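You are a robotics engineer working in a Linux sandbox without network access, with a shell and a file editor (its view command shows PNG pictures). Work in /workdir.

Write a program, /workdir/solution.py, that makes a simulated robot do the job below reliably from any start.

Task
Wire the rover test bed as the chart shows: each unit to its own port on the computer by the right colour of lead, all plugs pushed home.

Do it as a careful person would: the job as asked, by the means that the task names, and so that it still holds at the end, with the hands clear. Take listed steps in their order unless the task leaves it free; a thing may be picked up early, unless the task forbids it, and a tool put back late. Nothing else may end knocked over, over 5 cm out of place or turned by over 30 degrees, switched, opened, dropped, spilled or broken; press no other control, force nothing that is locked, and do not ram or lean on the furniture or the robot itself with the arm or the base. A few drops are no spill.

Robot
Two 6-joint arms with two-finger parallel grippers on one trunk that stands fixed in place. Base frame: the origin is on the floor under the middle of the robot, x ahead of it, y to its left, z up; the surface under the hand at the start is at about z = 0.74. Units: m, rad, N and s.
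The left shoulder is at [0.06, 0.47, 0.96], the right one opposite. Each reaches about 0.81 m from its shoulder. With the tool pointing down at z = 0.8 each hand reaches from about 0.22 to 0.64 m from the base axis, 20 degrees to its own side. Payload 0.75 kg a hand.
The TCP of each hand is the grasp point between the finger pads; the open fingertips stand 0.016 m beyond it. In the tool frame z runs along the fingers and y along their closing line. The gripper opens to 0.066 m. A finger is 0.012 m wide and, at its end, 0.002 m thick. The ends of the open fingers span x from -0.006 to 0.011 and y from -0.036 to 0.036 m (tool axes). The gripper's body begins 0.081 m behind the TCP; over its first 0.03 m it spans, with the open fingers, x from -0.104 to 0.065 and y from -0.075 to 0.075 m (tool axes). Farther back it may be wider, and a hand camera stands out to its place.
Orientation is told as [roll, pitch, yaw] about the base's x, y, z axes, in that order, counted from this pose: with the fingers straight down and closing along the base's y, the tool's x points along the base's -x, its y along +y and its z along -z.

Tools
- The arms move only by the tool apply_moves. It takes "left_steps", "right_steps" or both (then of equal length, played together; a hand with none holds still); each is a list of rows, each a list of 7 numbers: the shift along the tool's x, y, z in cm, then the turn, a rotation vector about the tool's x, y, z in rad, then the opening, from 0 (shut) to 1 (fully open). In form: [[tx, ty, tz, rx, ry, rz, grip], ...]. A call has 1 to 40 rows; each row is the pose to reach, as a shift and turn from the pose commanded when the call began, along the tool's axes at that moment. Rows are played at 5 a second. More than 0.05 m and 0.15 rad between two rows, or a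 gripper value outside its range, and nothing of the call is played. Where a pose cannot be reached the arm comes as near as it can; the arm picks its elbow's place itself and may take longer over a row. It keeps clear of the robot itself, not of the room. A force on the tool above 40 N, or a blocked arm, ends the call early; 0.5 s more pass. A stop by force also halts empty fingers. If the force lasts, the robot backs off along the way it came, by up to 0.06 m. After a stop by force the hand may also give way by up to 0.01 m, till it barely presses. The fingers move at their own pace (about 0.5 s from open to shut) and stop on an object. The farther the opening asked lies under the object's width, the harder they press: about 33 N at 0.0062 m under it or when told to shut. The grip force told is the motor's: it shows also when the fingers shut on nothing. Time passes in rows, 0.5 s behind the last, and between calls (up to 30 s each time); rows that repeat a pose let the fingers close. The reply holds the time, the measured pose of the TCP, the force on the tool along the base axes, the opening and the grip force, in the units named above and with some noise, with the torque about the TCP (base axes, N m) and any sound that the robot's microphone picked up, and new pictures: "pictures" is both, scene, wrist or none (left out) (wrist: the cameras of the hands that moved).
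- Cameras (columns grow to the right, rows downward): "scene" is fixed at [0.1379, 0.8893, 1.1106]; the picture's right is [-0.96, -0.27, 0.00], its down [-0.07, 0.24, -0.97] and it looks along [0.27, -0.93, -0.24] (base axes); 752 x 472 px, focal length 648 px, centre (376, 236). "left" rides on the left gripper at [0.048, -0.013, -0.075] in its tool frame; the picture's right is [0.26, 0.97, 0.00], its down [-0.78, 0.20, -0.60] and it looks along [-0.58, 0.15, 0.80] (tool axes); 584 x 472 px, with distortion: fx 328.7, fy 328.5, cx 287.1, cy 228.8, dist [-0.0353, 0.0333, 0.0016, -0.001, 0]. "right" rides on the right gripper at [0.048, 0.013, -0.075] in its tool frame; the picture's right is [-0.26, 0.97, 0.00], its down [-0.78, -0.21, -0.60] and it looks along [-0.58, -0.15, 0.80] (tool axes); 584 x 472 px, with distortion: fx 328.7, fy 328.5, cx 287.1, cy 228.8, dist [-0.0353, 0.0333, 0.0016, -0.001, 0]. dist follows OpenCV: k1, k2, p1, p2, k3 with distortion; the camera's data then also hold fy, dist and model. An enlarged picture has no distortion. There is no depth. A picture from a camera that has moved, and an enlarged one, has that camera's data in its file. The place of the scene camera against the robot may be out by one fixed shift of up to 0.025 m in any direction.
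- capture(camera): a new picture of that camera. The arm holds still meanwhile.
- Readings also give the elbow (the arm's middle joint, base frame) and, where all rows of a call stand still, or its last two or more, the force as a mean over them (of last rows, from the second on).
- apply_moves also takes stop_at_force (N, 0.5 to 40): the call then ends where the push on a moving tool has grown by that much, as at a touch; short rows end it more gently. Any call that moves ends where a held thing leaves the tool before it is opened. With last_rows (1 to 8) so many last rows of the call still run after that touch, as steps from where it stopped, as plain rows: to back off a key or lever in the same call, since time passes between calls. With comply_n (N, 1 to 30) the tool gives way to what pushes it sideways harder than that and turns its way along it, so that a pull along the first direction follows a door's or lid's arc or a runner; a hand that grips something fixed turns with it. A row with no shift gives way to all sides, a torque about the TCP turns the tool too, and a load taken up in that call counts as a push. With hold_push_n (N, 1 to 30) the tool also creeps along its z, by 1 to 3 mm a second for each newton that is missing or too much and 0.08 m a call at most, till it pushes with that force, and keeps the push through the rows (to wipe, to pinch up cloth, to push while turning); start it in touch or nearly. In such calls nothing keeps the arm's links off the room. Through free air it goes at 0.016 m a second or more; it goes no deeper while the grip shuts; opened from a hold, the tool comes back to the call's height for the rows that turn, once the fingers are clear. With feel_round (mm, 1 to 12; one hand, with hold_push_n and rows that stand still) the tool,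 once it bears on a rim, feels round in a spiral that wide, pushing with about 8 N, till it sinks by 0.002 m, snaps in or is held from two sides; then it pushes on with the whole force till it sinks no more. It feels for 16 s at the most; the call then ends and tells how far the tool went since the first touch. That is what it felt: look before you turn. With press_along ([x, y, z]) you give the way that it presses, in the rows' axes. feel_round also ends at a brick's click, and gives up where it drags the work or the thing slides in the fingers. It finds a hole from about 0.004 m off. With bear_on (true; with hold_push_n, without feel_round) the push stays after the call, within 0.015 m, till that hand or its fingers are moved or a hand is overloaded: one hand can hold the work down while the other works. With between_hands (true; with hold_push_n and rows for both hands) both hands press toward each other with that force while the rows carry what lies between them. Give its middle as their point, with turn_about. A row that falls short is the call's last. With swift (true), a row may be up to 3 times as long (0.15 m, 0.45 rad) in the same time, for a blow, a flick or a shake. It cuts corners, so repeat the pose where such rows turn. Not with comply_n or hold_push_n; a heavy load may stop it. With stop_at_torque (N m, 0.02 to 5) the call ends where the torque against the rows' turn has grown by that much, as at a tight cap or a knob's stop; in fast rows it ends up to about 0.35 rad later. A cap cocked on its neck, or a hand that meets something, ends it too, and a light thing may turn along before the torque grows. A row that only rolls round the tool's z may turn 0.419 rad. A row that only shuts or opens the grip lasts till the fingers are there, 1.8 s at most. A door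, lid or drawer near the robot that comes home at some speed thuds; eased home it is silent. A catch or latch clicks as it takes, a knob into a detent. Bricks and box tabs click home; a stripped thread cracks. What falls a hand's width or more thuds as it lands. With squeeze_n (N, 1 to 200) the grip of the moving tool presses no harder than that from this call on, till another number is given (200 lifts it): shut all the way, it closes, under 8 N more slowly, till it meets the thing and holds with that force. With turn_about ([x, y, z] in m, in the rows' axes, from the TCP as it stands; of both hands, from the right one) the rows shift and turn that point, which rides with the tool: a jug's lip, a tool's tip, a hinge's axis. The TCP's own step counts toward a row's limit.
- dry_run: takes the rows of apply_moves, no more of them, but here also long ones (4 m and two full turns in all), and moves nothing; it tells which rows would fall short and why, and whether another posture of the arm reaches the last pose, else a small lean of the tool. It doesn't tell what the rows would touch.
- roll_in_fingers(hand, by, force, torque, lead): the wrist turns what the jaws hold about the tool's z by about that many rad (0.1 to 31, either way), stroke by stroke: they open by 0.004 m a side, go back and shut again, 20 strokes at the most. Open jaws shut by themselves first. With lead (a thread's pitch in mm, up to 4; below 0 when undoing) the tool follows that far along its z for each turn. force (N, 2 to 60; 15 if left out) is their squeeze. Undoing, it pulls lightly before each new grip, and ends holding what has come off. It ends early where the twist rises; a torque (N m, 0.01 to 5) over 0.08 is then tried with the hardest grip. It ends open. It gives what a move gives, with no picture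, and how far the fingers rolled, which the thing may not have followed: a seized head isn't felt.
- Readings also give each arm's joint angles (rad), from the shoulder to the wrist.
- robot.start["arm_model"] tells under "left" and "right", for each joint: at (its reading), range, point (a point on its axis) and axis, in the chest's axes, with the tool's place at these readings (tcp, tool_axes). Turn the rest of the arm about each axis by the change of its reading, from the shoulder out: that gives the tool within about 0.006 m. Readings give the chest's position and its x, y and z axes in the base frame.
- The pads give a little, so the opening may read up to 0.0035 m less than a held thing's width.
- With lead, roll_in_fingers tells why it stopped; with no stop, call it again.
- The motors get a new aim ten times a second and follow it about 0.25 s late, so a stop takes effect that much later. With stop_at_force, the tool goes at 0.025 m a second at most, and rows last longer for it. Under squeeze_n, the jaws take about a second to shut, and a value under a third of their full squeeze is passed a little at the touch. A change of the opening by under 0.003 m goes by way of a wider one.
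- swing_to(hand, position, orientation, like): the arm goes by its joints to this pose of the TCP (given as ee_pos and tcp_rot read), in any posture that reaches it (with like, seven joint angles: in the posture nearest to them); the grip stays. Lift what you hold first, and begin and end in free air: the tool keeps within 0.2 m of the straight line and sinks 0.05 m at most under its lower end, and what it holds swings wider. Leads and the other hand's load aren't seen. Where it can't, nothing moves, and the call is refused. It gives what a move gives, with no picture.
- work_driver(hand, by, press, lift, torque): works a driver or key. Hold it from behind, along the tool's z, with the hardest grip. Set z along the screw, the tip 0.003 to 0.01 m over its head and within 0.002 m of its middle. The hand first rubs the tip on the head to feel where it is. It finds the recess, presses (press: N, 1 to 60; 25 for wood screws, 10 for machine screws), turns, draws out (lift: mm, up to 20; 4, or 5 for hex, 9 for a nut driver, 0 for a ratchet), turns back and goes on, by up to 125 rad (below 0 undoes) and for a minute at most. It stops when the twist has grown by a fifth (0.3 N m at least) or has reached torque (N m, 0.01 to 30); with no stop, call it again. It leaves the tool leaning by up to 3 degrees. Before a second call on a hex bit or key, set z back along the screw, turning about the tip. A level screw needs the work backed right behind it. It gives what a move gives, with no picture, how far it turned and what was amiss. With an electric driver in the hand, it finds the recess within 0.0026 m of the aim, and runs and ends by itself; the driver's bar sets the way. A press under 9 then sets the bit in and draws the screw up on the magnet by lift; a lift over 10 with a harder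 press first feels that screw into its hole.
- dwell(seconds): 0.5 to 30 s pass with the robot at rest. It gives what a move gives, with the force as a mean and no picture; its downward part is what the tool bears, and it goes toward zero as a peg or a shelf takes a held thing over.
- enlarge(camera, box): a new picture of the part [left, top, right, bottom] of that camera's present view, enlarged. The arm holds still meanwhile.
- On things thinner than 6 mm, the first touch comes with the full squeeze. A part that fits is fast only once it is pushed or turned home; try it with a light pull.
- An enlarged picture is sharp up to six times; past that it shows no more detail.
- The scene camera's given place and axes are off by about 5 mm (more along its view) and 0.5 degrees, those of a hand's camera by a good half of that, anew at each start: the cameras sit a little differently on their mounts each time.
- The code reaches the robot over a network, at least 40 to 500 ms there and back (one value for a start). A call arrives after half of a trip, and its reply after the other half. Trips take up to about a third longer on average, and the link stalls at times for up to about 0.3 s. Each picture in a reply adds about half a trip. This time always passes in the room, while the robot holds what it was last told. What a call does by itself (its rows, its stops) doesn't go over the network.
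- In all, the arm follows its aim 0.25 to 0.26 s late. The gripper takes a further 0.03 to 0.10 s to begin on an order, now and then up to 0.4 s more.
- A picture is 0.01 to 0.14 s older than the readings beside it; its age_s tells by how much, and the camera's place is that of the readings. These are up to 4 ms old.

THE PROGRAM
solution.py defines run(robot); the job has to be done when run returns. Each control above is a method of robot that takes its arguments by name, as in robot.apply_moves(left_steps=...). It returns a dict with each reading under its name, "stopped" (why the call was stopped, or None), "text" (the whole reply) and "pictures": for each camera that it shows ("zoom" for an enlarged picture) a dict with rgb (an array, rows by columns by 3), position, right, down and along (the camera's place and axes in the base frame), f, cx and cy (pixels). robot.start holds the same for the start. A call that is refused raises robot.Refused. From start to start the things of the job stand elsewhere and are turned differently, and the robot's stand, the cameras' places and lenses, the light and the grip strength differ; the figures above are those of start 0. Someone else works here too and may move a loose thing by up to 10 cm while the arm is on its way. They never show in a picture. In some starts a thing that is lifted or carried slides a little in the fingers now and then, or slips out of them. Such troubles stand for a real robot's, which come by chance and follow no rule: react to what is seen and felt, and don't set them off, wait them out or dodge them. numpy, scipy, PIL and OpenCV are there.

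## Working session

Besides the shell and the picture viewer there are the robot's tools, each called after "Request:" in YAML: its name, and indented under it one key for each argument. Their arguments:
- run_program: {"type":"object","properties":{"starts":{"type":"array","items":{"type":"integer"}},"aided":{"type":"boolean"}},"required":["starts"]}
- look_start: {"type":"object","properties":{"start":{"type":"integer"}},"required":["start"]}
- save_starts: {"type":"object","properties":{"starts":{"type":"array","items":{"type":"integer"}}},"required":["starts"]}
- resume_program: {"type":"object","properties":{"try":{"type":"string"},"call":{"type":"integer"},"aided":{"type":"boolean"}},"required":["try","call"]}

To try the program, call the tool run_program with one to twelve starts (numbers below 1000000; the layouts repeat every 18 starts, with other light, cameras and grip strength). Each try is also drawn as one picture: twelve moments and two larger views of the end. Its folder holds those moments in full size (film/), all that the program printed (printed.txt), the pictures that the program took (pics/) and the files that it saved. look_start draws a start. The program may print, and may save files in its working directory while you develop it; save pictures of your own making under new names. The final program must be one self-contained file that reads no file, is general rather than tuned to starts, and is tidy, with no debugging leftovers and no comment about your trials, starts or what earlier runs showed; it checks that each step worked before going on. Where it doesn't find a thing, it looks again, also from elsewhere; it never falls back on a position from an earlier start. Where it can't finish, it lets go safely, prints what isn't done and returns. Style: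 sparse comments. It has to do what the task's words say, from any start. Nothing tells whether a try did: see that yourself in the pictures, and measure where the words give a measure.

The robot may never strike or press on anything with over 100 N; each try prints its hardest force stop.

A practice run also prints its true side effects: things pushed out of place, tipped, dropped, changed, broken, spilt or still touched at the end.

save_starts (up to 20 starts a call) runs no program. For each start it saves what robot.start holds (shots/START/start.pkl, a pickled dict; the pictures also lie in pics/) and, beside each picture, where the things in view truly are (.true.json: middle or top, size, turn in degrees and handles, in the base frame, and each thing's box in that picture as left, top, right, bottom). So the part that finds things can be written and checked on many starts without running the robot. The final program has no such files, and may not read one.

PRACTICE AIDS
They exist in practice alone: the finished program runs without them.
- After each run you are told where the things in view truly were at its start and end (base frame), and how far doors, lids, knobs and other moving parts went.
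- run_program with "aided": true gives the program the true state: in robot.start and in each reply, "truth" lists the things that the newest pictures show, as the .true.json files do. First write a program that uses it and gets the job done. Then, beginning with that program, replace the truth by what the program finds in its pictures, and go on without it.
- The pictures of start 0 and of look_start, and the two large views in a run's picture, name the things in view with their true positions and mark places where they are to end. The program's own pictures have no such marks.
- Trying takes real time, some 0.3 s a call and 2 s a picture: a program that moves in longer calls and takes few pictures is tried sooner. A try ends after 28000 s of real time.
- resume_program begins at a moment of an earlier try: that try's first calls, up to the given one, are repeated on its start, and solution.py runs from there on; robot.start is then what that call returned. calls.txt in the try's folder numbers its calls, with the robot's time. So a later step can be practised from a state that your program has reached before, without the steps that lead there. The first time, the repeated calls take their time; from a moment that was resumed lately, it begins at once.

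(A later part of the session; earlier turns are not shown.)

```bash
cd /workdir; ls; wc -l dev/*.py; cat dev/b.sh; cat dev/c_job.py
```

```text
dev
pics
runs
shots
solution.py
start0
view
    53 dev/L.py
    12 dev/an1.py
    10 dev/an10.py
    11 dev/an11.py
    14 dev/an12.py
    51 dev/an13.py
    28 dev/an14.py
    51 dev/an15.py
    19 dev/an16.py
    15 dev/an17.py
    20 dev/an2.py
    22 dev/an3.py
    18 dev/an4.py
    28 dev/an5.py
    14 dev/an6.py
    38 dev/an7.py
    77 dev/an8.py
    30 dev/an9.py
    15 dev/base.py
   273 dev/c_arm.py
    82 dev/c_bed.py
    31 dev/c_dbg.py
    67 dev/c_geo.py
    46 dev/c_hand.py
   676 dev/c_job.py
    90 dev/c_lead.py
    67 dev/c_loc.py
   121 dev/c_plug.py
   193 dev/c_view.py
    13 dev/ed.py
    22 dev/kin.py
    31 dev/lib0.py
     9 dev/lst.py
    17 dev/m.py
    13 dev/mont.py
   423 dev/old_job1.py
   633 dev/old_job2.py
    14 dev/p.py
    13 dev/pu.py
    26 dev/t1.py
    25 dev/t2.py
    27 dev/t3.py
    14 dev/t4.py
    18 dev/t5.py
    14 dev/t6.py
     8 dev/t7.py
    44 dev/t8.py
    32 dev/x1.py
    28 dev/x2.py
    76 dev/x3.py
  3672 total
cd /workdir/dev; cat c_geo.py c_view.py c_dbg.py c_bed.py c_hand.py c_arm.py c_loc.py c_plug.py c_lead.py "$@" > ../solution.py
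Move = namedtuple("Move", "cost arm lean twist plug socket spot by_cable", defaults=[np.inf] + [None] * 7)
LEANS = np.arange(24, 46, 3) * DEG
RELAY_LEANS = np.arange(-18, 46, 6) * DEG
TWISTS = np.array([0, 20, -20, 40, -40]) * DEG
FLAT_GRIP = 14.5  # a narrower grip holds a plug that is on its side


class Wiring:
    def __init__(self, robot):
        self.arms = [Arm(robot, "left"), Arm(robot, "right")]
        self.loose = {colour: [] for colour in CHART}
        self.cables = {colour: np.zeros((0, 3)) for colour in CHART}
        self.plugged, self.in_work = [], None
        self.failures, self.draws, self.pushes = (dict.fromkeys(SOCKETS, 0) for _ in range(3))
        self.relays = {socket: [] for socket in SOCKETS}

    # Looking

    def stand(self, arm, place=(240, 310, 1090), yaw=-50, lean=-10):
        """Takes an empty hand to a pose of the base frame, given as for the left side."""
        target = inverse(arm.bed) @ hand_pose(np.multiply(place, (1, arm.sign, 1)), yaw * arm.sign * DEG, lean * DEG)
        if np.abs(target - arm.tool).max() > 15 or arm.opening < FULL_OPENING:
            arm.opening = FULL_OPENING
            arm.travel(target, pace=40)

    def stand_back(self):
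        for arm in self.arms:
            self.stand(arm)

    def prepare(self):
        for arm in sorted(self.arms, key=lambda arm: -arm.sign * arm.tool[1, 3]):
            self.stand(arm, (310, 360, 1020), 0, 0)
        middle = 0
        for arm in self.arms:
            for spot in (((380, 480, 870), 20, 0), ((300, 420, 930), 0, -25), ((300, 200, 930), -20, -25),
                         ((340, 520, 870), 40, -15)):
                self.stand(arm, *spot)
                if calibrate_camera(arm):
                    break
            for x, y, z in ((370, 100, 900), (360, 30, 920), (370, 200, 900), (320, 100, 980), (320, 250, 980)):
                self.stand(arm, (x, max(0, y + arm.sign * middle), z), -10, 10)
                if first_sight(arm):
                    break
            else:
                raise Trouble("the test bed was not found")
            middle = arm.bed[1, 3]
            self.note_obstacles(arm)
            for y, yaw, lean in ((100, -10, 40), (240, 10, 15)):
                target = hand_pose((-70, y * arm.sign, 75), yaw * arm.sign * DEG, lean * DEG)
                if arm.strain(target) < np.inf:
                    arm.travel(target)
                    self.look(arm)
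            self.stand(arm)

    def note_obstacles(self, *arms):
        plugs = [tuple(apply(seat(socket), [(-55, -9, -9), (0, 9, 7)])) for socket in self.plugged]
        for arm in arms:
            arm.obstacles = [PLATE] + CASES + FITTINGS + SURROUNDINGS + plugs

    def seated(self):
        return [(socket.colour, seat(socket)) for socket in self.plugged]

    def free_sockets(self, colour):
        return [socket for socket in CHART[colour] if socket not in self.plugged]

    def wired(self):
        return [colour for colour in CHART if not self.free_sockets(colour)]

    def look(self, arm):
        view = arm.look()
        sight_bed(arm, view, self.seated())
        return view

    def hide_seated(self, view, camera):
        for colour, plug in self.seated():
            hide_plug(view, view.free, inverse(camera) @ plug, colour, 3)

    def looks_empty(self, socket, sights, least=0.6):
        body = apply(seat(socket), np.mgrid[-24:-3:4, -4:5:4, :1].reshape(3, -1).T)
        shares = [(sample(view.tint(socket.colour), view.project(points)) > 0.3).mean()
                  for view, points in ((view, apply(inverse(camera), body)) for view, camera in sights)
                  if view.shows(points).all()]
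        return max(shares, default=1) < least

    def note_plugs(self, sights):
        """Brings the loose plugs and their cables up to date with some pictures and their cameras."""
        def shown(points):
            rows = [view.shows(apply(inverse(camera), points)) for view, camera in sights]
            return np.array(rows, bool).reshape(len(sights), len(points))

        for view, camera in sights:
            self.hide_seated(view, camera)
        for colour in CHART:
            found = [(score - np.linalg.norm((camera - plug)[:3, 3]) / 1500, plug)
                     for view, camera in sights for score, plug in find_plugs(view, camera, colour)]
            unseen = [plug for plug in self.loose[colour]
                      if not shown(apply(plug, corners((-45, -14, 0), (5, 14, 7)))).all(1).any()]
            plugs = []
            for plug in [plug for _, plug in sorted(found, key=lambda item: -item[0])] + unseen:
                if all(apart(plug, other) > 22 for other in plugs):
                    plugs.append(plug)
            self.loose[colour] = plugs[:len(self.free_sockets(colour))]
            cable = [self.cables[colour][~shown(self.cables[colour]).any(0)]]
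            self.cables[colour] = np.vstack(cable + [cable_points(view, camera, colour) for view, camera in sights])
            if len(plugs) != len(self.loose[colour]): trace("EXTRA", colour, [(s, offset(p) / U) for s, p in found]) #D

    def missing(self, colour):
        return len(self.free_sockets(colour)) - len(self.loose[colour])

    def look_closer(self, plug):
        around = apply(plug, corners((-50, -20, 0), (15, 20, 7)))
        arms = [arm for arm in self.arms if arm.shows(around, arm.tool)]
        self.note_plugs([(arm.look(apply(plug, MIDDLE), 4), arm.camera) for arm in arms])

    def survey(self):
        self.stand_back()
        sights = [(self.look(arm), arm.camera) for arm in self.arms]
        for socket in [socket for socket in self.plugged if self.looks_empty(socket, sights)]:
            self.check(socket)
            self.stand_back()
        before = dict(self.loose)
        self.note_plugs(sights)
        doubtful = [plug for colour in CHART for plug in self.loose[colour] if self.crowding(plug, colour) > 2]
        for plug in doubtful + [plug for colour in CHART if self.missing(colour) for plug in before[colour]]:
            self.look_closer(plug)
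        trace("survey", max(arm.reply["time"] for arm in self.arms), *[f"{c[0]}({p[0,3]:.0f},{p[1,3]:.0f},{heading(p)/DEG:.0f})" for c in CHART for p in self.loose[c]], [c for c in CHART if self.missing(c)])

    def search(self):
        """Looks from other places till no plug is missing; tells whether one was."""
        needed = any(self.missing(colour) for colour in CHART)
        spots = (((330, 380, 1020), 10, 0), ((330, 110, 1000), -25, 0), ((260, 150, 1020), -20, -22),
                 ((280, 430, 1020), 15, -22), ((420, 470, 1000), 25, 0), ((380, 230, 920), 0, 0))
        for spot, arm in itertools.product(spots, self.arms):
            if any(self.missing(colour) for colour in CHART):
                trace("search", arm.side, spot)
                self.stand(arm, *spot)
                self.note_plugs([(self.look(arm), arm.camera)])
                self.stand(arm)
        return needed

    def sight_held(self, arm, colour):
        """Measures how the plug sits in the fingers and where the bed is; gives the bed's fit."""
        if arm.width < 10:
            raise Trouble("the plug has slipped out")
        view = arm.look(apply(arm.tool @ arm.held, (0, 0, 2)), 1.7)
        image, everywhere = view.cutout(colour), np.ones_like(view.grey)
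        ahead = unit(arm.held[:3, 0] * (1, 0, 1))
        expected = inverse(arm.mount) @ pose(arm.held[:3, 3] * (1, 0, 1), np.c_[ahead, EY, np.cross(ahead, EY)])
        fits, stiffness = [], weights(3, 0.5, 3, 0.01, 0.15, 0.01)
        for span, pitch in ((3, 0), (8, 0), (8, 9), (8, -9), (8, 18), (8, -18), (8, 27), (8, -27)):
            fits.append(fit_plug(view, image, everywhere, expected, stiffness, span, [pitch * DEG * EY]))
            if fits[-1].share > 0.75:
                break
        fit = max(fits, key=lambda fit: fit.share)
        trace("  held", fit.count, fit.share, apply(inverse(arm.mount @ fit.pose), PINCH), rotvec(inverse(expected) @ fit.pose) / DEG, view=view, fits=[fit], data=dict(colour=colour, expected=expected))
        if fit.share < 0.55:
            raise Trouble("the plug does not sit well in the fingers")
        arm.held = arm.mount @ fit.pose
        return sight_bed(arm, view, self.seated() + [(colour, arm.tool @ arm.held)])

    # Planning

    def grip_cost(self, arm, plug, lean, twist=0.0):
        held, opening = squared(plug, twist), opening_for(twist)
        tool = gripping(held, lean)
        cost = arm.strain(tool, opening)
        if cost == np.inf or np.inf in (arm.strain(backed_off(tool)), arm.strain(gripping(lifted(held), lean))):
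            return np.inf
        points = apply(tool, hand_points(opening))
        for other in itertools.chain(*self.loose.values()):
            if 10 < apart(plug, other) < 130:
                cost += max(0, 4 - box_distance(apply(inverse(other), points), (-36, -8.5, -7), (8, 8.5, 7)).min())
        return 0.6 * cost

    def best_grip(self, arm, plug, lean):
        """The cost of taking a plug, and the twist of the fingers that goes with it."""
        best = np.inf, 0.0
        for twist in TWISTS:
            if 5 * abs(twist) < best[0]:
                best = min(best, (5 * abs(twist) + self.grip_cost(arm, plug, lean, twist), twist))
        return best

    def socket_grips(self, socket):
        """The cost, arm and lean of each way to reach a socket, the best first."""
        grips = []
        for arm, lean in itertools.product(self.arms, LEANS):
            cost = max(arm.strain(gripping(seat(socket, x), lean)) for x in (-45, 0))
            if cost < np.inf and arm.joints_for(gripping(seat(socket, 10), lean), np.zeros(6)) is not None:
                grips.append((cost + ((lean - 32 * DEG) / 0.3) ** 2, arm, lean))
        return sorted(grips, key=lambda grip: grip[0])

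    def direct_move(self, plug, socket, grips):
        best = Move()
        for cost, arm, lean in grips:
            if cost < best.cost - 0.1:
                extra, twist = self.best_grip(arm, plug, lean)
                best = Move(cost + extra, arm, lean, twist, plug, socket) if cost + extra < best.cost else best
        return best

    def other_end(self, plug, colour):
        ends = [seat(socket) for socket in CHART[colour] if socket in self.plugged]
        ends += [other for other in self.loose[colour] if apart(plug, other) > 20]
        return ends[0] if ends else None

    def crowding(self, plug, colour):
        """A cost for other leads that lie close to a plug."""
        cables = np.vstack([self.cables[other] for other in CHART if other != colour])
        gap = box_distance(apply(inverse(plug), cables), (-30, -8, -20), (0, 8, 20)).min(initial=99)
        return np.clip(25 - gap, 0, 25) / 10

    def relay_spots(self, plug, socket):
        """Places to lay a plug down, each with a cost, the best first."""
        colour, spots = socket.colour, []
        other, loops = self.other_end(plug, colour), self.wired() + [self.in_work.colour]
        for middle in np.array(list(itertools.product((-75, -100, -130, -165, -200), range(-330, 331, 30), [7]))):
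            spot = lying(middle, 0 if other is None else resting_yaw(middle, other, socket))
            cost = (apart(spot, plug) + apart(spot, seat(socket))) / 200 + heading(spot) ** 2
            cost += self.crowding(spot, colour) + cover_cost(spot, colour, loops)
            cost += sum(4 * (apart(spot, tried) < 45) for tried in self.relays[socket])
            if other is not None:
                cost += max(0, apart(spot, other) - 290) / 15 + max(0, 80 - apart(spot, other)) / 10
            spots.append((cost, spot))
        return sorted(spots, key=lambda item: item[0])[:60]

    def relay_move(self, plug, socket, grips):
        """Lays the plug down where it can be taken better."""
        picks = [(cost + abs(lean - 0.3), arm, lean, twist) for arm, lean in itertools.product(self.arms, RELAY_LEANS)
                 for cost, twist in [self.best_grip(arm, plug, lean)] if cost < np.inf]
        picks.sort(key=lambda pick: pick[0])
        best = Move()
        for cost, spot in self.relay_spots(plug, socket):
            onward = None
            for pick, arm, lean, twist in picks:
                if cost + pick + (onward or 0) > best.cost - 0.3:
                    break
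                laying, turn = self.best_grip(arm, spot, lean)
                if laying < np.inf and onward is None:
                    onward = max(self.direct_move(squared(spot, yaw), socket, grips).cost for yaw in (-0.2, 0.2))
                    onward = min(onward, 15 + abs(apply(arm.bed, spot[:3, 3])[1]) / 20)
                total = cost + pick + laying / 2 + (onward or 0)
                if total < best.cost:
                    best = Move(total, arm, lean, twist, plug, socket, squared(spot, turn))
        return best

    def cable_move(self, plug, socket, grips):
        """Draws the plug along the table by its cable, to where it can be taken."""
        colour, wired, options = socket.colour, self.wired(), []
        anchors = [apply(seat(other), REAR) for other in CHART[colour] if other in self.plugged]
        for length, hold in zip(range(20, 999, 20), along_cable(self.cables[colour], plug)[1::2]):
            holding = cover_cost(hold, colour, wired) + 3 * self.crowding(hold, colour) + length / 100
            for turn, pull in itertools.product(np.arange(-80, 81, 40) * DEG, (50, 90, 130, 170)):
                point = apply(turned(hold, turn * EZ), MIDDLE - pull * EX)
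                left = towed(plug, point, 0.9 * length)
                cost = holding + pull / 100 + cover_cost(left, colour, wired) + self.crowding(left, colour)
                cost += cover_cost(lying(point, 0), colour, wired) + 20 * (apart(left, plug) < 30)
                if all(np.linalg.norm(point - anchor) < 0.85 * (LEAD_LENGTH - length) for anchor in anchors):
< truncated lines 317-449 >
...hether another lead runs between the fingers: it then crosses their rim an odd number of times."""
        view, up = arm.look(), TIP_OUTER + 40 * REAR_SLOPE
        ends = [on_finger(np.multiply(point, (1, 0.5, 1)), side, arm.width) for point, side in
                ((up, 1), (TIP_OUTER, 1), (TIP_OUTER, -1), (up, -1))]
        rim = view.project(apply(inverse(arm.mount), np.vstack([np.linspace(a, b, 60) for a, b in zip(ends, ends[1:])])))
        crossings = [(np.diff(np.convolve(sample(lead.astype(np.float32), rim), np.ones(5)) > 2.5).sum() // 2)
                     for lead in view.other_leads(colour)]
        for x in rim: cv2.circle(view.rgb, tuple(x.astype(int).tolist()), 1, (255, 0, 255)) #D
        trace("  caught", np.array(crossings), view=view)
        return any(count % 2 for count in crossings)

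    def shut_on(self, arm, target, above, opening=PICK_OPENING):
        arm.opening = opening
        arm.go(backed_off(target, above), target, pace=4)
        arm.settle(target, PINCH, (1.5, 1.5, 1), 3)
        miss = apply(arm.tool, PINCH) - apply(target, PINCH) #D
        arm.set_opening(0)
        trace("  grip", miss, arm.width, arm.force)

    def grasp(self, move, above):
        """Finds the plug from close by and shuts the fingers on it, coming from that far above."""
        arm, colour, opening = move.arm, move.socket.colour, opening_for(move.twist)
        plug = refit_plug(arm.look(apply(move.plug, MIDDLE), 2), arm.camera, move.plug, colour)
        if plug is None:
            raise Trouble(f"the {colour} plug is not seen well")
        place = ((-15, -18, -13)[self.failures[move.socket] % 3], 0, 1 + (self.crowding(plug, colour) > 1.2) * 1.5)
        roll = wrap(4 * np.arctan2(plug[2, 1], plug[2, 2])) / 4
        held = turned(squared(plug, move.twist), np.sign(roll) * np.clip(abs(roll) - 0.15, 0, 0.5) * EX)
        if arm.strain(gripping(held, move.lean, np.add(place, 3 * EZ)), opening) == np.inf:
            held = squared(plug, move.twist)
        self.shut_on(arm, gripping(held, move.lean, place), above, opening)
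        if not 11.5 < arm.width < 18:
            raise Trouble(f"the fingers did not close on the {colour} plug alone")
        arm.held = inverse(arm.tool) @ held

    def draw(self, move):
        """Takes the cable where it lies on the table and pulls it along."""
        arm, colour = move.arm, move.socket.colour
        hold, end = (squared(T, move.twist) for T in (move.plug, move.spot))
        arm.travel(backed_off(gripping(hold, move.lean)))
        x, y, _ = (apply(inverse(hold), cable_points(self.look(arm), arm.camera, colour)) - MIDDLE).T
        near = (np.abs(x) < 16) & (np.abs(y) < 20)
        if near.sum() < 8:
            raise Trouble(f"the {colour} cable is not where it was seen")
        slope, aside = np.polyfit(x[near], y[near], 1)
        trace("  cable", near.sum(), slope, aside)
        hold = turned(hold @ pose(aside * EY), np.clip(slope, -0.3, 0.3) * EZ)
        self.shut_on(arm, gripping(hold, move.lean, MIDDLE - 1.5 * EZ), 18, 24)
        if not 1 < arm.width < 8:
            raise Trouble(f"the fingers did not close on the {colour} cable")
        arm.go(*[gripping(T, move.lean, MIDDLE + 5 * EZ) for T in (hold, end)], pace=8, touching=True)
        trace("  drawn", arm.width, arm.force)
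        self.let_go(arm)

    def pick(self, move, view):
        arm = move.arm
        covered = self.part_leads(move, view)
        if not covered:
            arm.opening = max(44, opening_for(move.twist) + 4)
            arm.go(backed_off(gripping(squared(move.plug, move.twist), move.lean), 28), pace=12)
        self.grasp(move, 12 if covered else 14)
        if covered and self.caught_lead(arm, move.socket.colour):
            arm.held = None
            raise Trouble("another lead lies between the fingers")
        plug = arm.tool @ arm.held
        arm.go(plug @ pose((-5, 0, 8)) @ inverse(arm.held), lifted(squared(plug)) @ inverse(arm.held), pace=15)
        if arm.width < FLAT_GRIP:
            raise Trouble("the plug has slipped out" if arm.width < 11.5 else "the plug lay on its side")

    def let_go(self, arm):
        arm.held = None
        arm.set_opening(max(arm.opening, PICK_OPENING))
        if arm.tool[2, 3] < 100:
            ways = backed_off(arm.tool), pose((-20, 0, 45)) @ arm.tool, pose(30 * EZ) @ arm.tool
            arm.go(next((T for T in ways if arm.strain(T) < np.inf), ways[-1]), pace=12, touching=True)

    def lay(self, arm, spot):
        if arm.tool[2, 3] > 40:
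            arm.travel(pose((CARRY_Z - 7) * EZ) @ spot @ inverse(arm.held), pace=20)
        arm.go(pose(12 * EZ) @ spot @ inverse(arm.held), pace=15)
        arm.go(pose((1.5 if arm.width > FLAT_GRIP else 14) * EZ) @ spot @ inverse(arm.held), pace=5, touching=True)
        self.let_go(arm)

    def tow(self, move):
        """Carries the plug past its socket where that draws the lead's other end to a better place."""
        arm, colour = move.arm, move.socket.colour
        other, onward = self.loose[colour][0], next(socket for socket in CHART[colour] if socket != move.socket)
        grips = self.socket_grips(onward)

        def target(y):
            return pose((-46, y, CARRY_Z)) @ inverse(arm.held)

        def cost(y):
            left = towed(other, (-85, y, 0), TOW_LENGTH)
            hindrance = cover_cost(left, colour, self.wired()) + self.crowding(left, colour) / 2
            reach = min(5, self.direct_move(left, onward, grips).cost / 2)
            return hindrance + reach + abs(y - move.socket.y) / 100 + arm.strain(target(y)) / 10

        y = min(move.socket.y + np.sign(move.socket.y - other[1, 3]) * np.arange(0, 176, 25), key=cost)
        trace("  tow", y, brief(towed(other, (-85, y, 0), TOW_LENGTH)), cost(y))
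        if y != move.socket.y:
            arm.travel(target(y), pace=20)

    def push(self, arm, socket, aside=(0, 0, 0), forces=(0, 1.5, 4, 7, 10, 13, 16, 19, 19)):
        """Pushes the plug on, harder step by step, till it snaps home or proves to stand on the rim."""
        length = TIPS[socket.colour][0]
        arm.heard, depth = "", max(-length - 1, (arm.tool @ arm.held)[0, 3])
        for force in forces:
            target = pose(aside) @ seat(socket, depth + 2.5) @ inverse(arm.held)
            arm.press(target, apply(arm.held, length * EX), force)
            depth = (arm.tool @ arm.held)[0, 3]
            trace("  push", force, offset(inverse(seat(socket)) @ arm.tool @ arm.held) / U, arm.force, arm.heard)
            LOG.append((arm.side, arm.q, arm.aim_q, arm.friction.copy(), arm.force, arm.reply[arm.side + "_wrist_torque"], arm.chain.forward(arm.q)[1])) #D
            if "snap" in arm.heard or np.linalg.norm(arm.force) > 31 or (force > 5 and depth < -(length + 2.5) / 2):
                break
        arm.follow([arm.q], touching=True)
        return "snap" in arm.heard

    def plug_in(self, arm, socket):
        colour, length = socket.colour, TIPS[socket.colour][0]

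        def before(gap, aside=(0, 0, 0)):
            return pose(aside) @ seat(socket, -length - gap) @ inverse(arm.held)

        last = len(self.free_sockets(colour)) == 1
        arm.travel(before(38, (CARRY_Z - SOCKET_Z) * EZ), 20, (35 if last else 0, 25, 0, 60, 120))
        for aside in np.array([(0, 0, 0), (0, 0, 0), (0, 0, 1.2), (0, 0, -1.2), (0, 1.2, 0), (0, -1.2, 0)]):
            arm.go(before(22))
            fit = self.sight_held(arm, colour)
            if apply(inverse(arm.held), PINCH)[0] > -8 or arm.joints_for(before(-length - 5), arm.q) is None:
                raise Trouble(f"the {colour} plug has slid in the fingers")
            if not fit or socket_share(fit, socket) < 0.6:
                trace("  SOCKET POOR", fit and socket_share(fit, socket))
            arm.go(before(6, aside), pace=5)
            self.sight_held(arm, colour)
            was = offset(inverse(seat(socket)) @ arm.tool @ arm.held @ pose(length * EX)) / U #D
            arm.settle(before(2.5, aside), apply(arm.held, length * EX), (1.5, 0.55, 0.55), 6)
            trace("  settled", was, apply(inverse(seat(socket)) @ arm.tool @ arm.held, length * EX), arm.q)
            if self.push(arm, socket, aside):
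                break
            trace("  NOSNAP")
            arm.go(pose(-5 * EX) @ arm.tool, before(5), pace=3, touching=True)
        else:
            raise Trouble(f"the {colour} plug did not go into {socket.label}")
        self.plugged.append(socket)
        self.let_go(arm)
        self.note_obstacles(*self.arms)

    def viewer(self, socket):
        """An arm whose camera shows the socket well, moved there if need be."""
        around = apply(seat(socket), corners((-40, -16, -12), (0, 16, 12)))

        def slant(arm, tool):
            return abs(unit((tool @ arm.mount - seat(socket))[:3, 3])[1]) if arm.shows(around, tool) else np.inf

        arm = min(self.arms, key=lambda arm: slant(arm, arm.tool))
        if slant(arm, arm.tool) > 0.65:
            arm = max(self.arms, key=lambda arm: arm.sign * (arm.bed @ seat(socket))[1, 3])
            self.stand(*[other for other in self.arms if other is not arm])
            tools = [seat(socket) @ pose(turn=-arm.sign * yaw * DEG * EZ) @ hand_pose((-x, 0, 200), 0, 0)
                     for yaw in (15, 30, 0, 45) for x in (130, 90)]
            arm.travel(min(tools, key=lambda tool: arm.strain(tool) + slant(arm, tool)))
        return arm

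    def inspect(self, socket):
        """How far the plug stands out of its socket; None where it is not in it."""
        arm = self.viewer(socket)
        view = arm.look(apply(seat(socket), (-10, 0, 0)), np.linalg.norm((arm.camera - seat(socket))[:3, 3]) / 100)
        sighted = sight_bed(arm, view, self.seated())
        bed, image = sighted.pose if sighted else inverse(arm.camera), view.cutout(socket.colour)
        fits = [fit_plug(view, image, view.only(socket.colour).free, bed @ seat(socket, x),
                         weights(3, 0.1, 0.02, 0.04, 0.05, 0.05)) for x in (0, -4, -8)]
        fit = max(fits, key=lambda fit: fit.count)
        trace("  inspect", socket.label, arm.side, fit.count, fit.share, offset(inverse(bed @ seat(socket)) @ fit.pose) / U, view=view, fits=[fit] + [sighted] * bool(sighted), data=dict(colour=socket.colour, camera=inverse(bed), plug=seat(socket)))
        if self.looks_empty(socket, [(view, inverse(bed))], 0.3):
            return None
        return -(inverse(bed) @ fit.pose)[0, 3]

    def check(self, socket):
        """Tells whether the plug is home; one that stands out is pushed in again."""
        gap = self.inspect(socket)
        if gap is not None and gap < 1.6 + 0.4 * self.pushes[socket]:
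            return True
        print(f"The {socket.colour} plug is not home in {socket.label} on the {socket.unit}.")
        self.plugged.remove(socket)
        self.note_obstacles(*self.arms)
        if gap is not None:
            self.pushes[socket] += 1
            try:
                self.push_again(socket, gap)
            finally:
                self.plugged.append(socket)
                self.note_obstacles(*self.arms)
        return False

    def push_again(self, socket, gap):
        self.stand_back()
        move = self.direct_move(seat(socket, -gap), socket, self.socket_grips(socket))
        arm = move.arm
        if arm is None:
            raise Trouble(f"{socket.label} on the {socket.unit} is out of reach")
        arm.opening = PICK_OPENING + 4
        for distance in (55, 22):
            arm.travel(backed_off(gripping(move.plug, move.lean), distance), pace=distance / 2)
            self.look(arm)
        self.grasp(move._replace(twist=0.0), 12)
        arm.held = inverse(arm.tool) @ seat(socket, (arm.tool @ arm.held)[0, 3])
        self.push(arm, socket, forces=(0, 4, 7, 10) + (13, 16) * (gap > 4 or self.pushes[socket] > 1))
        self.let_go(arm)

    def carry_out(self, move):
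        arm, colour = move.arm, move.socket.colour
        if move.by_cable:
            self.draws[move.socket] += 1
            return self.draw(move)
        move, view = self.approach(move)
        self.pick(move, view)
        self.loose[colour] = [plug for plug in self.loose[colour] if plug is not move.plug]
        if move.spot is not None:
            self.relays[move.socket].append(move.spot)
            self.loose[colour].append(move.spot)
            return self.lay(arm, move.spot)
        if self.loose[colour]:
            self.tow(move)
        return self.plug_in(arm, move.socket)

    def put_down(self, arm):
        plug = arm.tool @ arm.held
        spots = [lying((min(plug[0, 3] - 14, x), plug[1, 3] + y * arm.sign, 7), heading(plug))
                 for y in (0, 40, 80, -40, 120, -80) for x in (-95, -70, -120)]
        spots = [spot for spot in spots if arm.strain(pose(3 * EZ) @ spot @ inverse(arm.held)) < np.inf]
        if not spots:
            raise Trouble("there is no place to put the plug down")
        self.lay(arm, min(spots, key=lambda spot: cover_cost(spot, self.in_work.colour, self.wired())))

    def recover(self, arm):
        """Frees a hand that is down at the work, laying down what it holds if it can."""
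        for attempt in range(4):
            try:
                arm.follow([arm.q], touching=True)
                if attempt < 2 and arm.held is not None and arm.width > 10:
                    return self.put_down(arm)
                return self.let_go(arm)
            except Trouble as trouble:
                print(f"While letting go, {trouble}.")

    def step(self):
        """Does the next thing that is needed; tells whether there may be more to do."""
        self.survey()
        if len(self.plugged) == len(SOCKETS):
            return not all(self.check(socket) for socket in sorted(SOCKETS, key=lambda socket: abs(socket.y)))
        move = self.choose()
        if move is None or self.missing(move.socket.colour) or not self.plugged:
            if self.search():
                move = self.choose()
        if move is None:
            return False
        try:
            self.carry_out(move)
        except Trouble:
            self.failures[move.socket] += 1
            raise
        return True

    def wire(self):
        self.prepare()
        for _ in range(24):
            if sum(self.failures.values()) > 9: break #D
            try:
                if not self.step():
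                    break
            except Trouble as trouble:
                print(f"Trying again: {trouble}.")
                trace("TROUBLE", trouble)
                for arm in self.arms:
                    if arm.tool[2, 3] < 200:
                        self.recover(arm)
        self.stand_back()


def run(robot):
    import time; t0 = time.time() #D
    job = Wiring(robot)
    try:
        job.wire()
    finally:
        pickle.dump(LOG, open("log.pkl", "wb")) #D
        print(len(job.plugged), "plugged", round(time.time() - t0), "s real", round(time.process_time()), "cpu") #D
```

```bash
cd /workdir; sed -n 215,372p dev/c_job.py
```

```text
        for middle in np.array(list(itertools.product((-75, -100, -130, -165, -200), range(-330, 331, 30), [7]))):
            spot = lying(middle, 0 if other is None else resting_yaw(middle, other, socket))
            cost = (apart(spot, plug) + apart(spot, seat(socket))) / 200 + heading(spot) ** 2
            cost += self.crowding(spot, colour) + cover_cost(spot, colour, loops)
            cost += sum(4 * (apart(spot, tried) < 45) for tried in self.relays[socket])
            if other is not None:
                cost += max(0, apart(spot, other) - 290) / 15 + max(0, 80 - apart(spot, other)) / 10
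            spots.append((cost, spot))
        return sorted(spots, key=lambda item: item[0])[:60]

    def relay_move(self, plug, socket, grips):
        """Lays the plug down where it can be taken better."""
        picks = [(cost + abs(lean - 0.3), arm, lean, twist) for arm, lean in itertools.product(self.arms, RELAY_LEANS)
                 for cost, twist in [self.best_grip(arm, plug, lean)] if cost < np.inf]
        picks.sort(key=lambda pick: pick[0])
        best = Move()
        for cost, spot in self.relay_spots(plug, socket):
            onward = None
            for pick, arm, lean, twist in picks:
                if cost + pick + (onward or 0) > best.cost - 0.3:
                    break
                laying, turn = self.best_grip(arm, spot, lean)
                if laying < np.inf and onward is None:
                    onward = max(self.direct_move(squared(spot, yaw), socket, grips).cost for yaw in (-0.2, 0.2))
                    onward = min(onward, 15 + abs(apply(arm.bed, spot[:3, 3])[1]) / 20)
                total = cost + pick + laying / 2 + (onward or 0)
                if total < best.cost:
                    best = Move(total, arm, lean, twist, plug, socket, squared(spot, turn))
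        return best

    def cable_move(self, plug, socket, grips):
        """Draws the plug along the table by its cable, to where it can be taken."""
        colour, wired, options = socket.colour, self.wired(), []
        anchors = [apply(seat(other), REAR) for other in CHART[colour] if other in self.plugged]
        for length, hold in zip(range(20, 999, 20), along_cable(self.cables[colour], plug)[1::2]):
            holding = cover_cost(hold, colour, wired) + 3 * self.crowding(hold, colour) + length / 100
            for turn, pull in itertools.product(np.arange(-80, 81, 40) * DEG, (50, 90, 130, 170)):
                point = apply(turned(hold, turn * EZ), MIDDLE - pull * EX)
                left = towed(plug, point, 0.9 * length)
                cost = holding + pull / 100 + cover_cost(left, colour, wired) + self.crowding(left, colour)
                cost += cover_cost(lying(point, 0), colour, wired) + 20 * (apart(left, plug) < 30)
                if all(np.linalg.norm(point - anchor) < 0.85 * (LEAD_LENGTH - length) for anchor in anchors):
                    options.append((cost, hold, lying(point, heading(hold) + turn / 3), left))
        best = Move()
        for cost, hold, end, left in sorted(options, key=lambda option: option[0])[:80]:
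            for arm, lean, twist in itertools.product(self.arms, (0.2, 0, -0.2), (0, np.pi)):
                total = cost
                for T in (hold, end):
                    total += self.grip_cost(arm, squared(T, twist), lean) if total < best.cost - 0.3 else np.inf
                if total < best.cost:
                    total += min(5, self.direct_move(left, socket, grips).cost / 2)
                    best = Move(total, arm, lean, twist, hold, socket, end, True) if total < best.cost else best
        return best

    def taken_in_place(self, colour):
        """The loose plugs of a lead but for a far one, which its other end will draw along."""
        plugs = sorted(self.loose[colour], key=lambda plug: -plug[1, 3] * side_of(colour))
        return plugs[:1] + [plug for plug in plugs[1:] if plug[1, 3] * side_of(colour) > 0]

    def hindrance(self, first, later):
        """A cost for wiring one lead before another."""
        left, right = CHART[first]
        cost = sum(cover_cost(plug, later, [first]) + 3 * (beneath(plug, left) or beneath(plug, right))
                   for plug in self.taken_in_place(later))
        if left.y - right.y > 0.5 * LEAD_LENGTH:  # a wide arc sweeps its half of the table
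            cost += sum(2.5 * (plug[1, 3] * side_of(first) > 0) for plug in self.loose[later])
        return cost

    def lead_costs(self):
        """For each lead, how much the leads will hinder each other at best if it is wired next."""
        colours = [colour for colour in CHART if self.free_sockets(colour)]
        cover = {pair: self.hindrance(*pair) for pair in itertools.permutations(colours, 2)}
        costs = dict.fromkeys(colours, np.inf)
        for order in itertools.permutations(colours):
            cost = sum(cover[pair] for pair in itertools.combinations(order, 2))
            costs[order[0]] = min(costs[order[0]], cost + 12 * len(self.free_sockets(order[0])))
        return costs

    def order_cost(self, plug, socket):
        """A cost for earlier failures and for what this move would do to the lead's other end."""
        other = self.other_end(plug, socket.colour)
        cost = 2 * self.failures[socket] - 3 * (socket == self.in_work) + 8 * trapped(plug, socket.colour, self.wired())
        if other is None or len(self.loose[socket.colour]) == 1:
            return cost + 30 * (other is None)
        side = np.sign((plug - other)[:3, 3] @ np.cross(EZ, plug[:3, 0] + other[:3, 0] + 0.7 * EX))
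        crossed = (side > 0) != (socket == CHART[socket.colour][0])
        passing = np.clip(80 - side * (socket.y - other[1, 3]), 0, 100) / 20
        left = towed(other, (-85, socket.y, 0), TOW_LENGTH)
        return cost + 16 * crossed + passing + apart(left, other) / 200 + 4 * beneath(left, socket)

    def in_the_way(self, plug, own, socket):
        """Whether a plug meant for its own socket has to be laid aside before another socket is wired."""
        if len(self.relays[own]) > 2 or not any(plug is other for other in self.taken_in_place(own.colour)):
            return False
        return beneath(plug, socket) or trapped(plug, own.colour, [socket.colour])

    def plan(self, plug, socket, aside=False):
        grips, move = self.socket_grips(socket), Move()
        stuck = trapped(plug, socket.colour, self.wired()) and self.draws[socket] < 3
        if stuck or self.failures[socket] >= 2 * self.draws[socket] + 2:
            move = self.cable_move(plug, socket, grips)
        if not move.arm and not aside:
            move = self.direct_move(plug, socket, grips)
        if grips and not move.by_cable and move.cost > grips[0][0] + 6 + 3 * len(self.relays[socket]):
            move = min(move, self.relay_move(plug, socket, grips), key=lambda move: move.cost)
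        if not move.arm:
            move = self.cable_move(plug, socket, grips)
        if move.arm: trace("plan", socket.colour, socket.y, move.arm.side, move.cost, "lean", round(move.lean / DEG), "twist", round(move.twist / DEG), brief(move.plug), None if move.spot is None else brief(move.spot), "CABLE" if move.by_cable else "", "ASIDE" if aside else "") #D
        else: trace("NOPLAN", socket.colour, socket.y) #D
        return move

    def choose(self):
        lead_costs = self.lead_costs()
        pairs = [(plug, socket) for colour in CHART for socket in self.free_sockets(colour) for plug in self.loose[colour]]
        pairs.sort(key=lambda pair: lead_costs[pair[1].colour] + self.order_cost(*pair))
        trace("order", {c: round(float(v), 1) for c, v in lead_costs.items()}, *[f"{s.colour[0]}{p[1,3]:.0f}>{s.y}:{self.order_cost(p, s):.1f}" for p, s in pairs[:4]])
        for plug, socket in pairs:
            self.in_work = socket
            asides = (self.plan(*pair, aside=True) for pair in pairs if pair[0] is not plug and self.in_the_way(*pair, socket))
            move = next((move for move in asides if move.arm), None) or self.plan(plug, socket)
            if move.arm:
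                return move
        return None

    # Handling

    def approach(self, move):
        """Brings the hand over the plug; gives the move anew for where the plug lies now, and the picture."""
        arm, colour = move.arm, move.socket.colour
        for _ in range(3):
            arm.travel(backed_off(gripping(squared(move.plug, move.twist), move.lean), 50 / np.cos(move.lean)))
            view = self.look(arm)
            self.hide_seated(view, arm.camera)
            found = [plug for _, plug in find_plugs(view, arm.camera, colour) if apart(plug, move.plug) < 60]
            plug = min(found, key=lambda plug: apart(plug, move.plug), default=None)
            if plug is None: trace("  NOTFOUND", view=view, data=dict(colour=colour, camera=arm.camera, plug=move.plug)) #D
            plug = refit_plug(view, arm.camera, move.plug, colour) if plug is None else plug
            if plug is None:
                raise Trouble(f"the {colour} plug is not where it was seen")
            trace("  hover", offset(inverse(move.plug) @ plug) / U)
            self.loose[colour] = [plug if other is move.plug else other for other in self.loose[colour]]
            still = apart(plug, move.plug) < 20 and abs(wrap(heading(plug) - heading(move.plug))) < 0.3
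            if still and self.grip_cost(arm, plug, move.lean, move.twist) < np.inf:
                return move._replace(plug=plug), view
            move = self.plan(plug, move.socket, move.spot is not None)
            if move.arm is not arm or move.by_cable:
                break
        raise Trouble(f"the {colour} plug does not lie as it was seen")

    def part_leads(self, move, view):
        """Where another lead may hang over the plug, comes down with shut fingers and spreads them under it."""
        arm, plug = move.arm, squared(move.plug, move.twist)
        T = inverse(arm.camera) @ plug
        leads, outside = np.any(view.other_leads(move.socket.colour), 0), np.ones_like(view.grey)
        cover(view, outside, apply(T, np.vstack([corners((-30, -22, 7), (-8, 22, 7)), corners((-48, -24, 36), (-14, 24, 36))])), 1)
        if (leads * view.free * (outside == 0)).sum() < 40:
            return False
        gaps = cv2.distanceTransform((~leads).astype(np.uint8), cv2.DIST_L2, 5) * T[2, 3] / view.f
```

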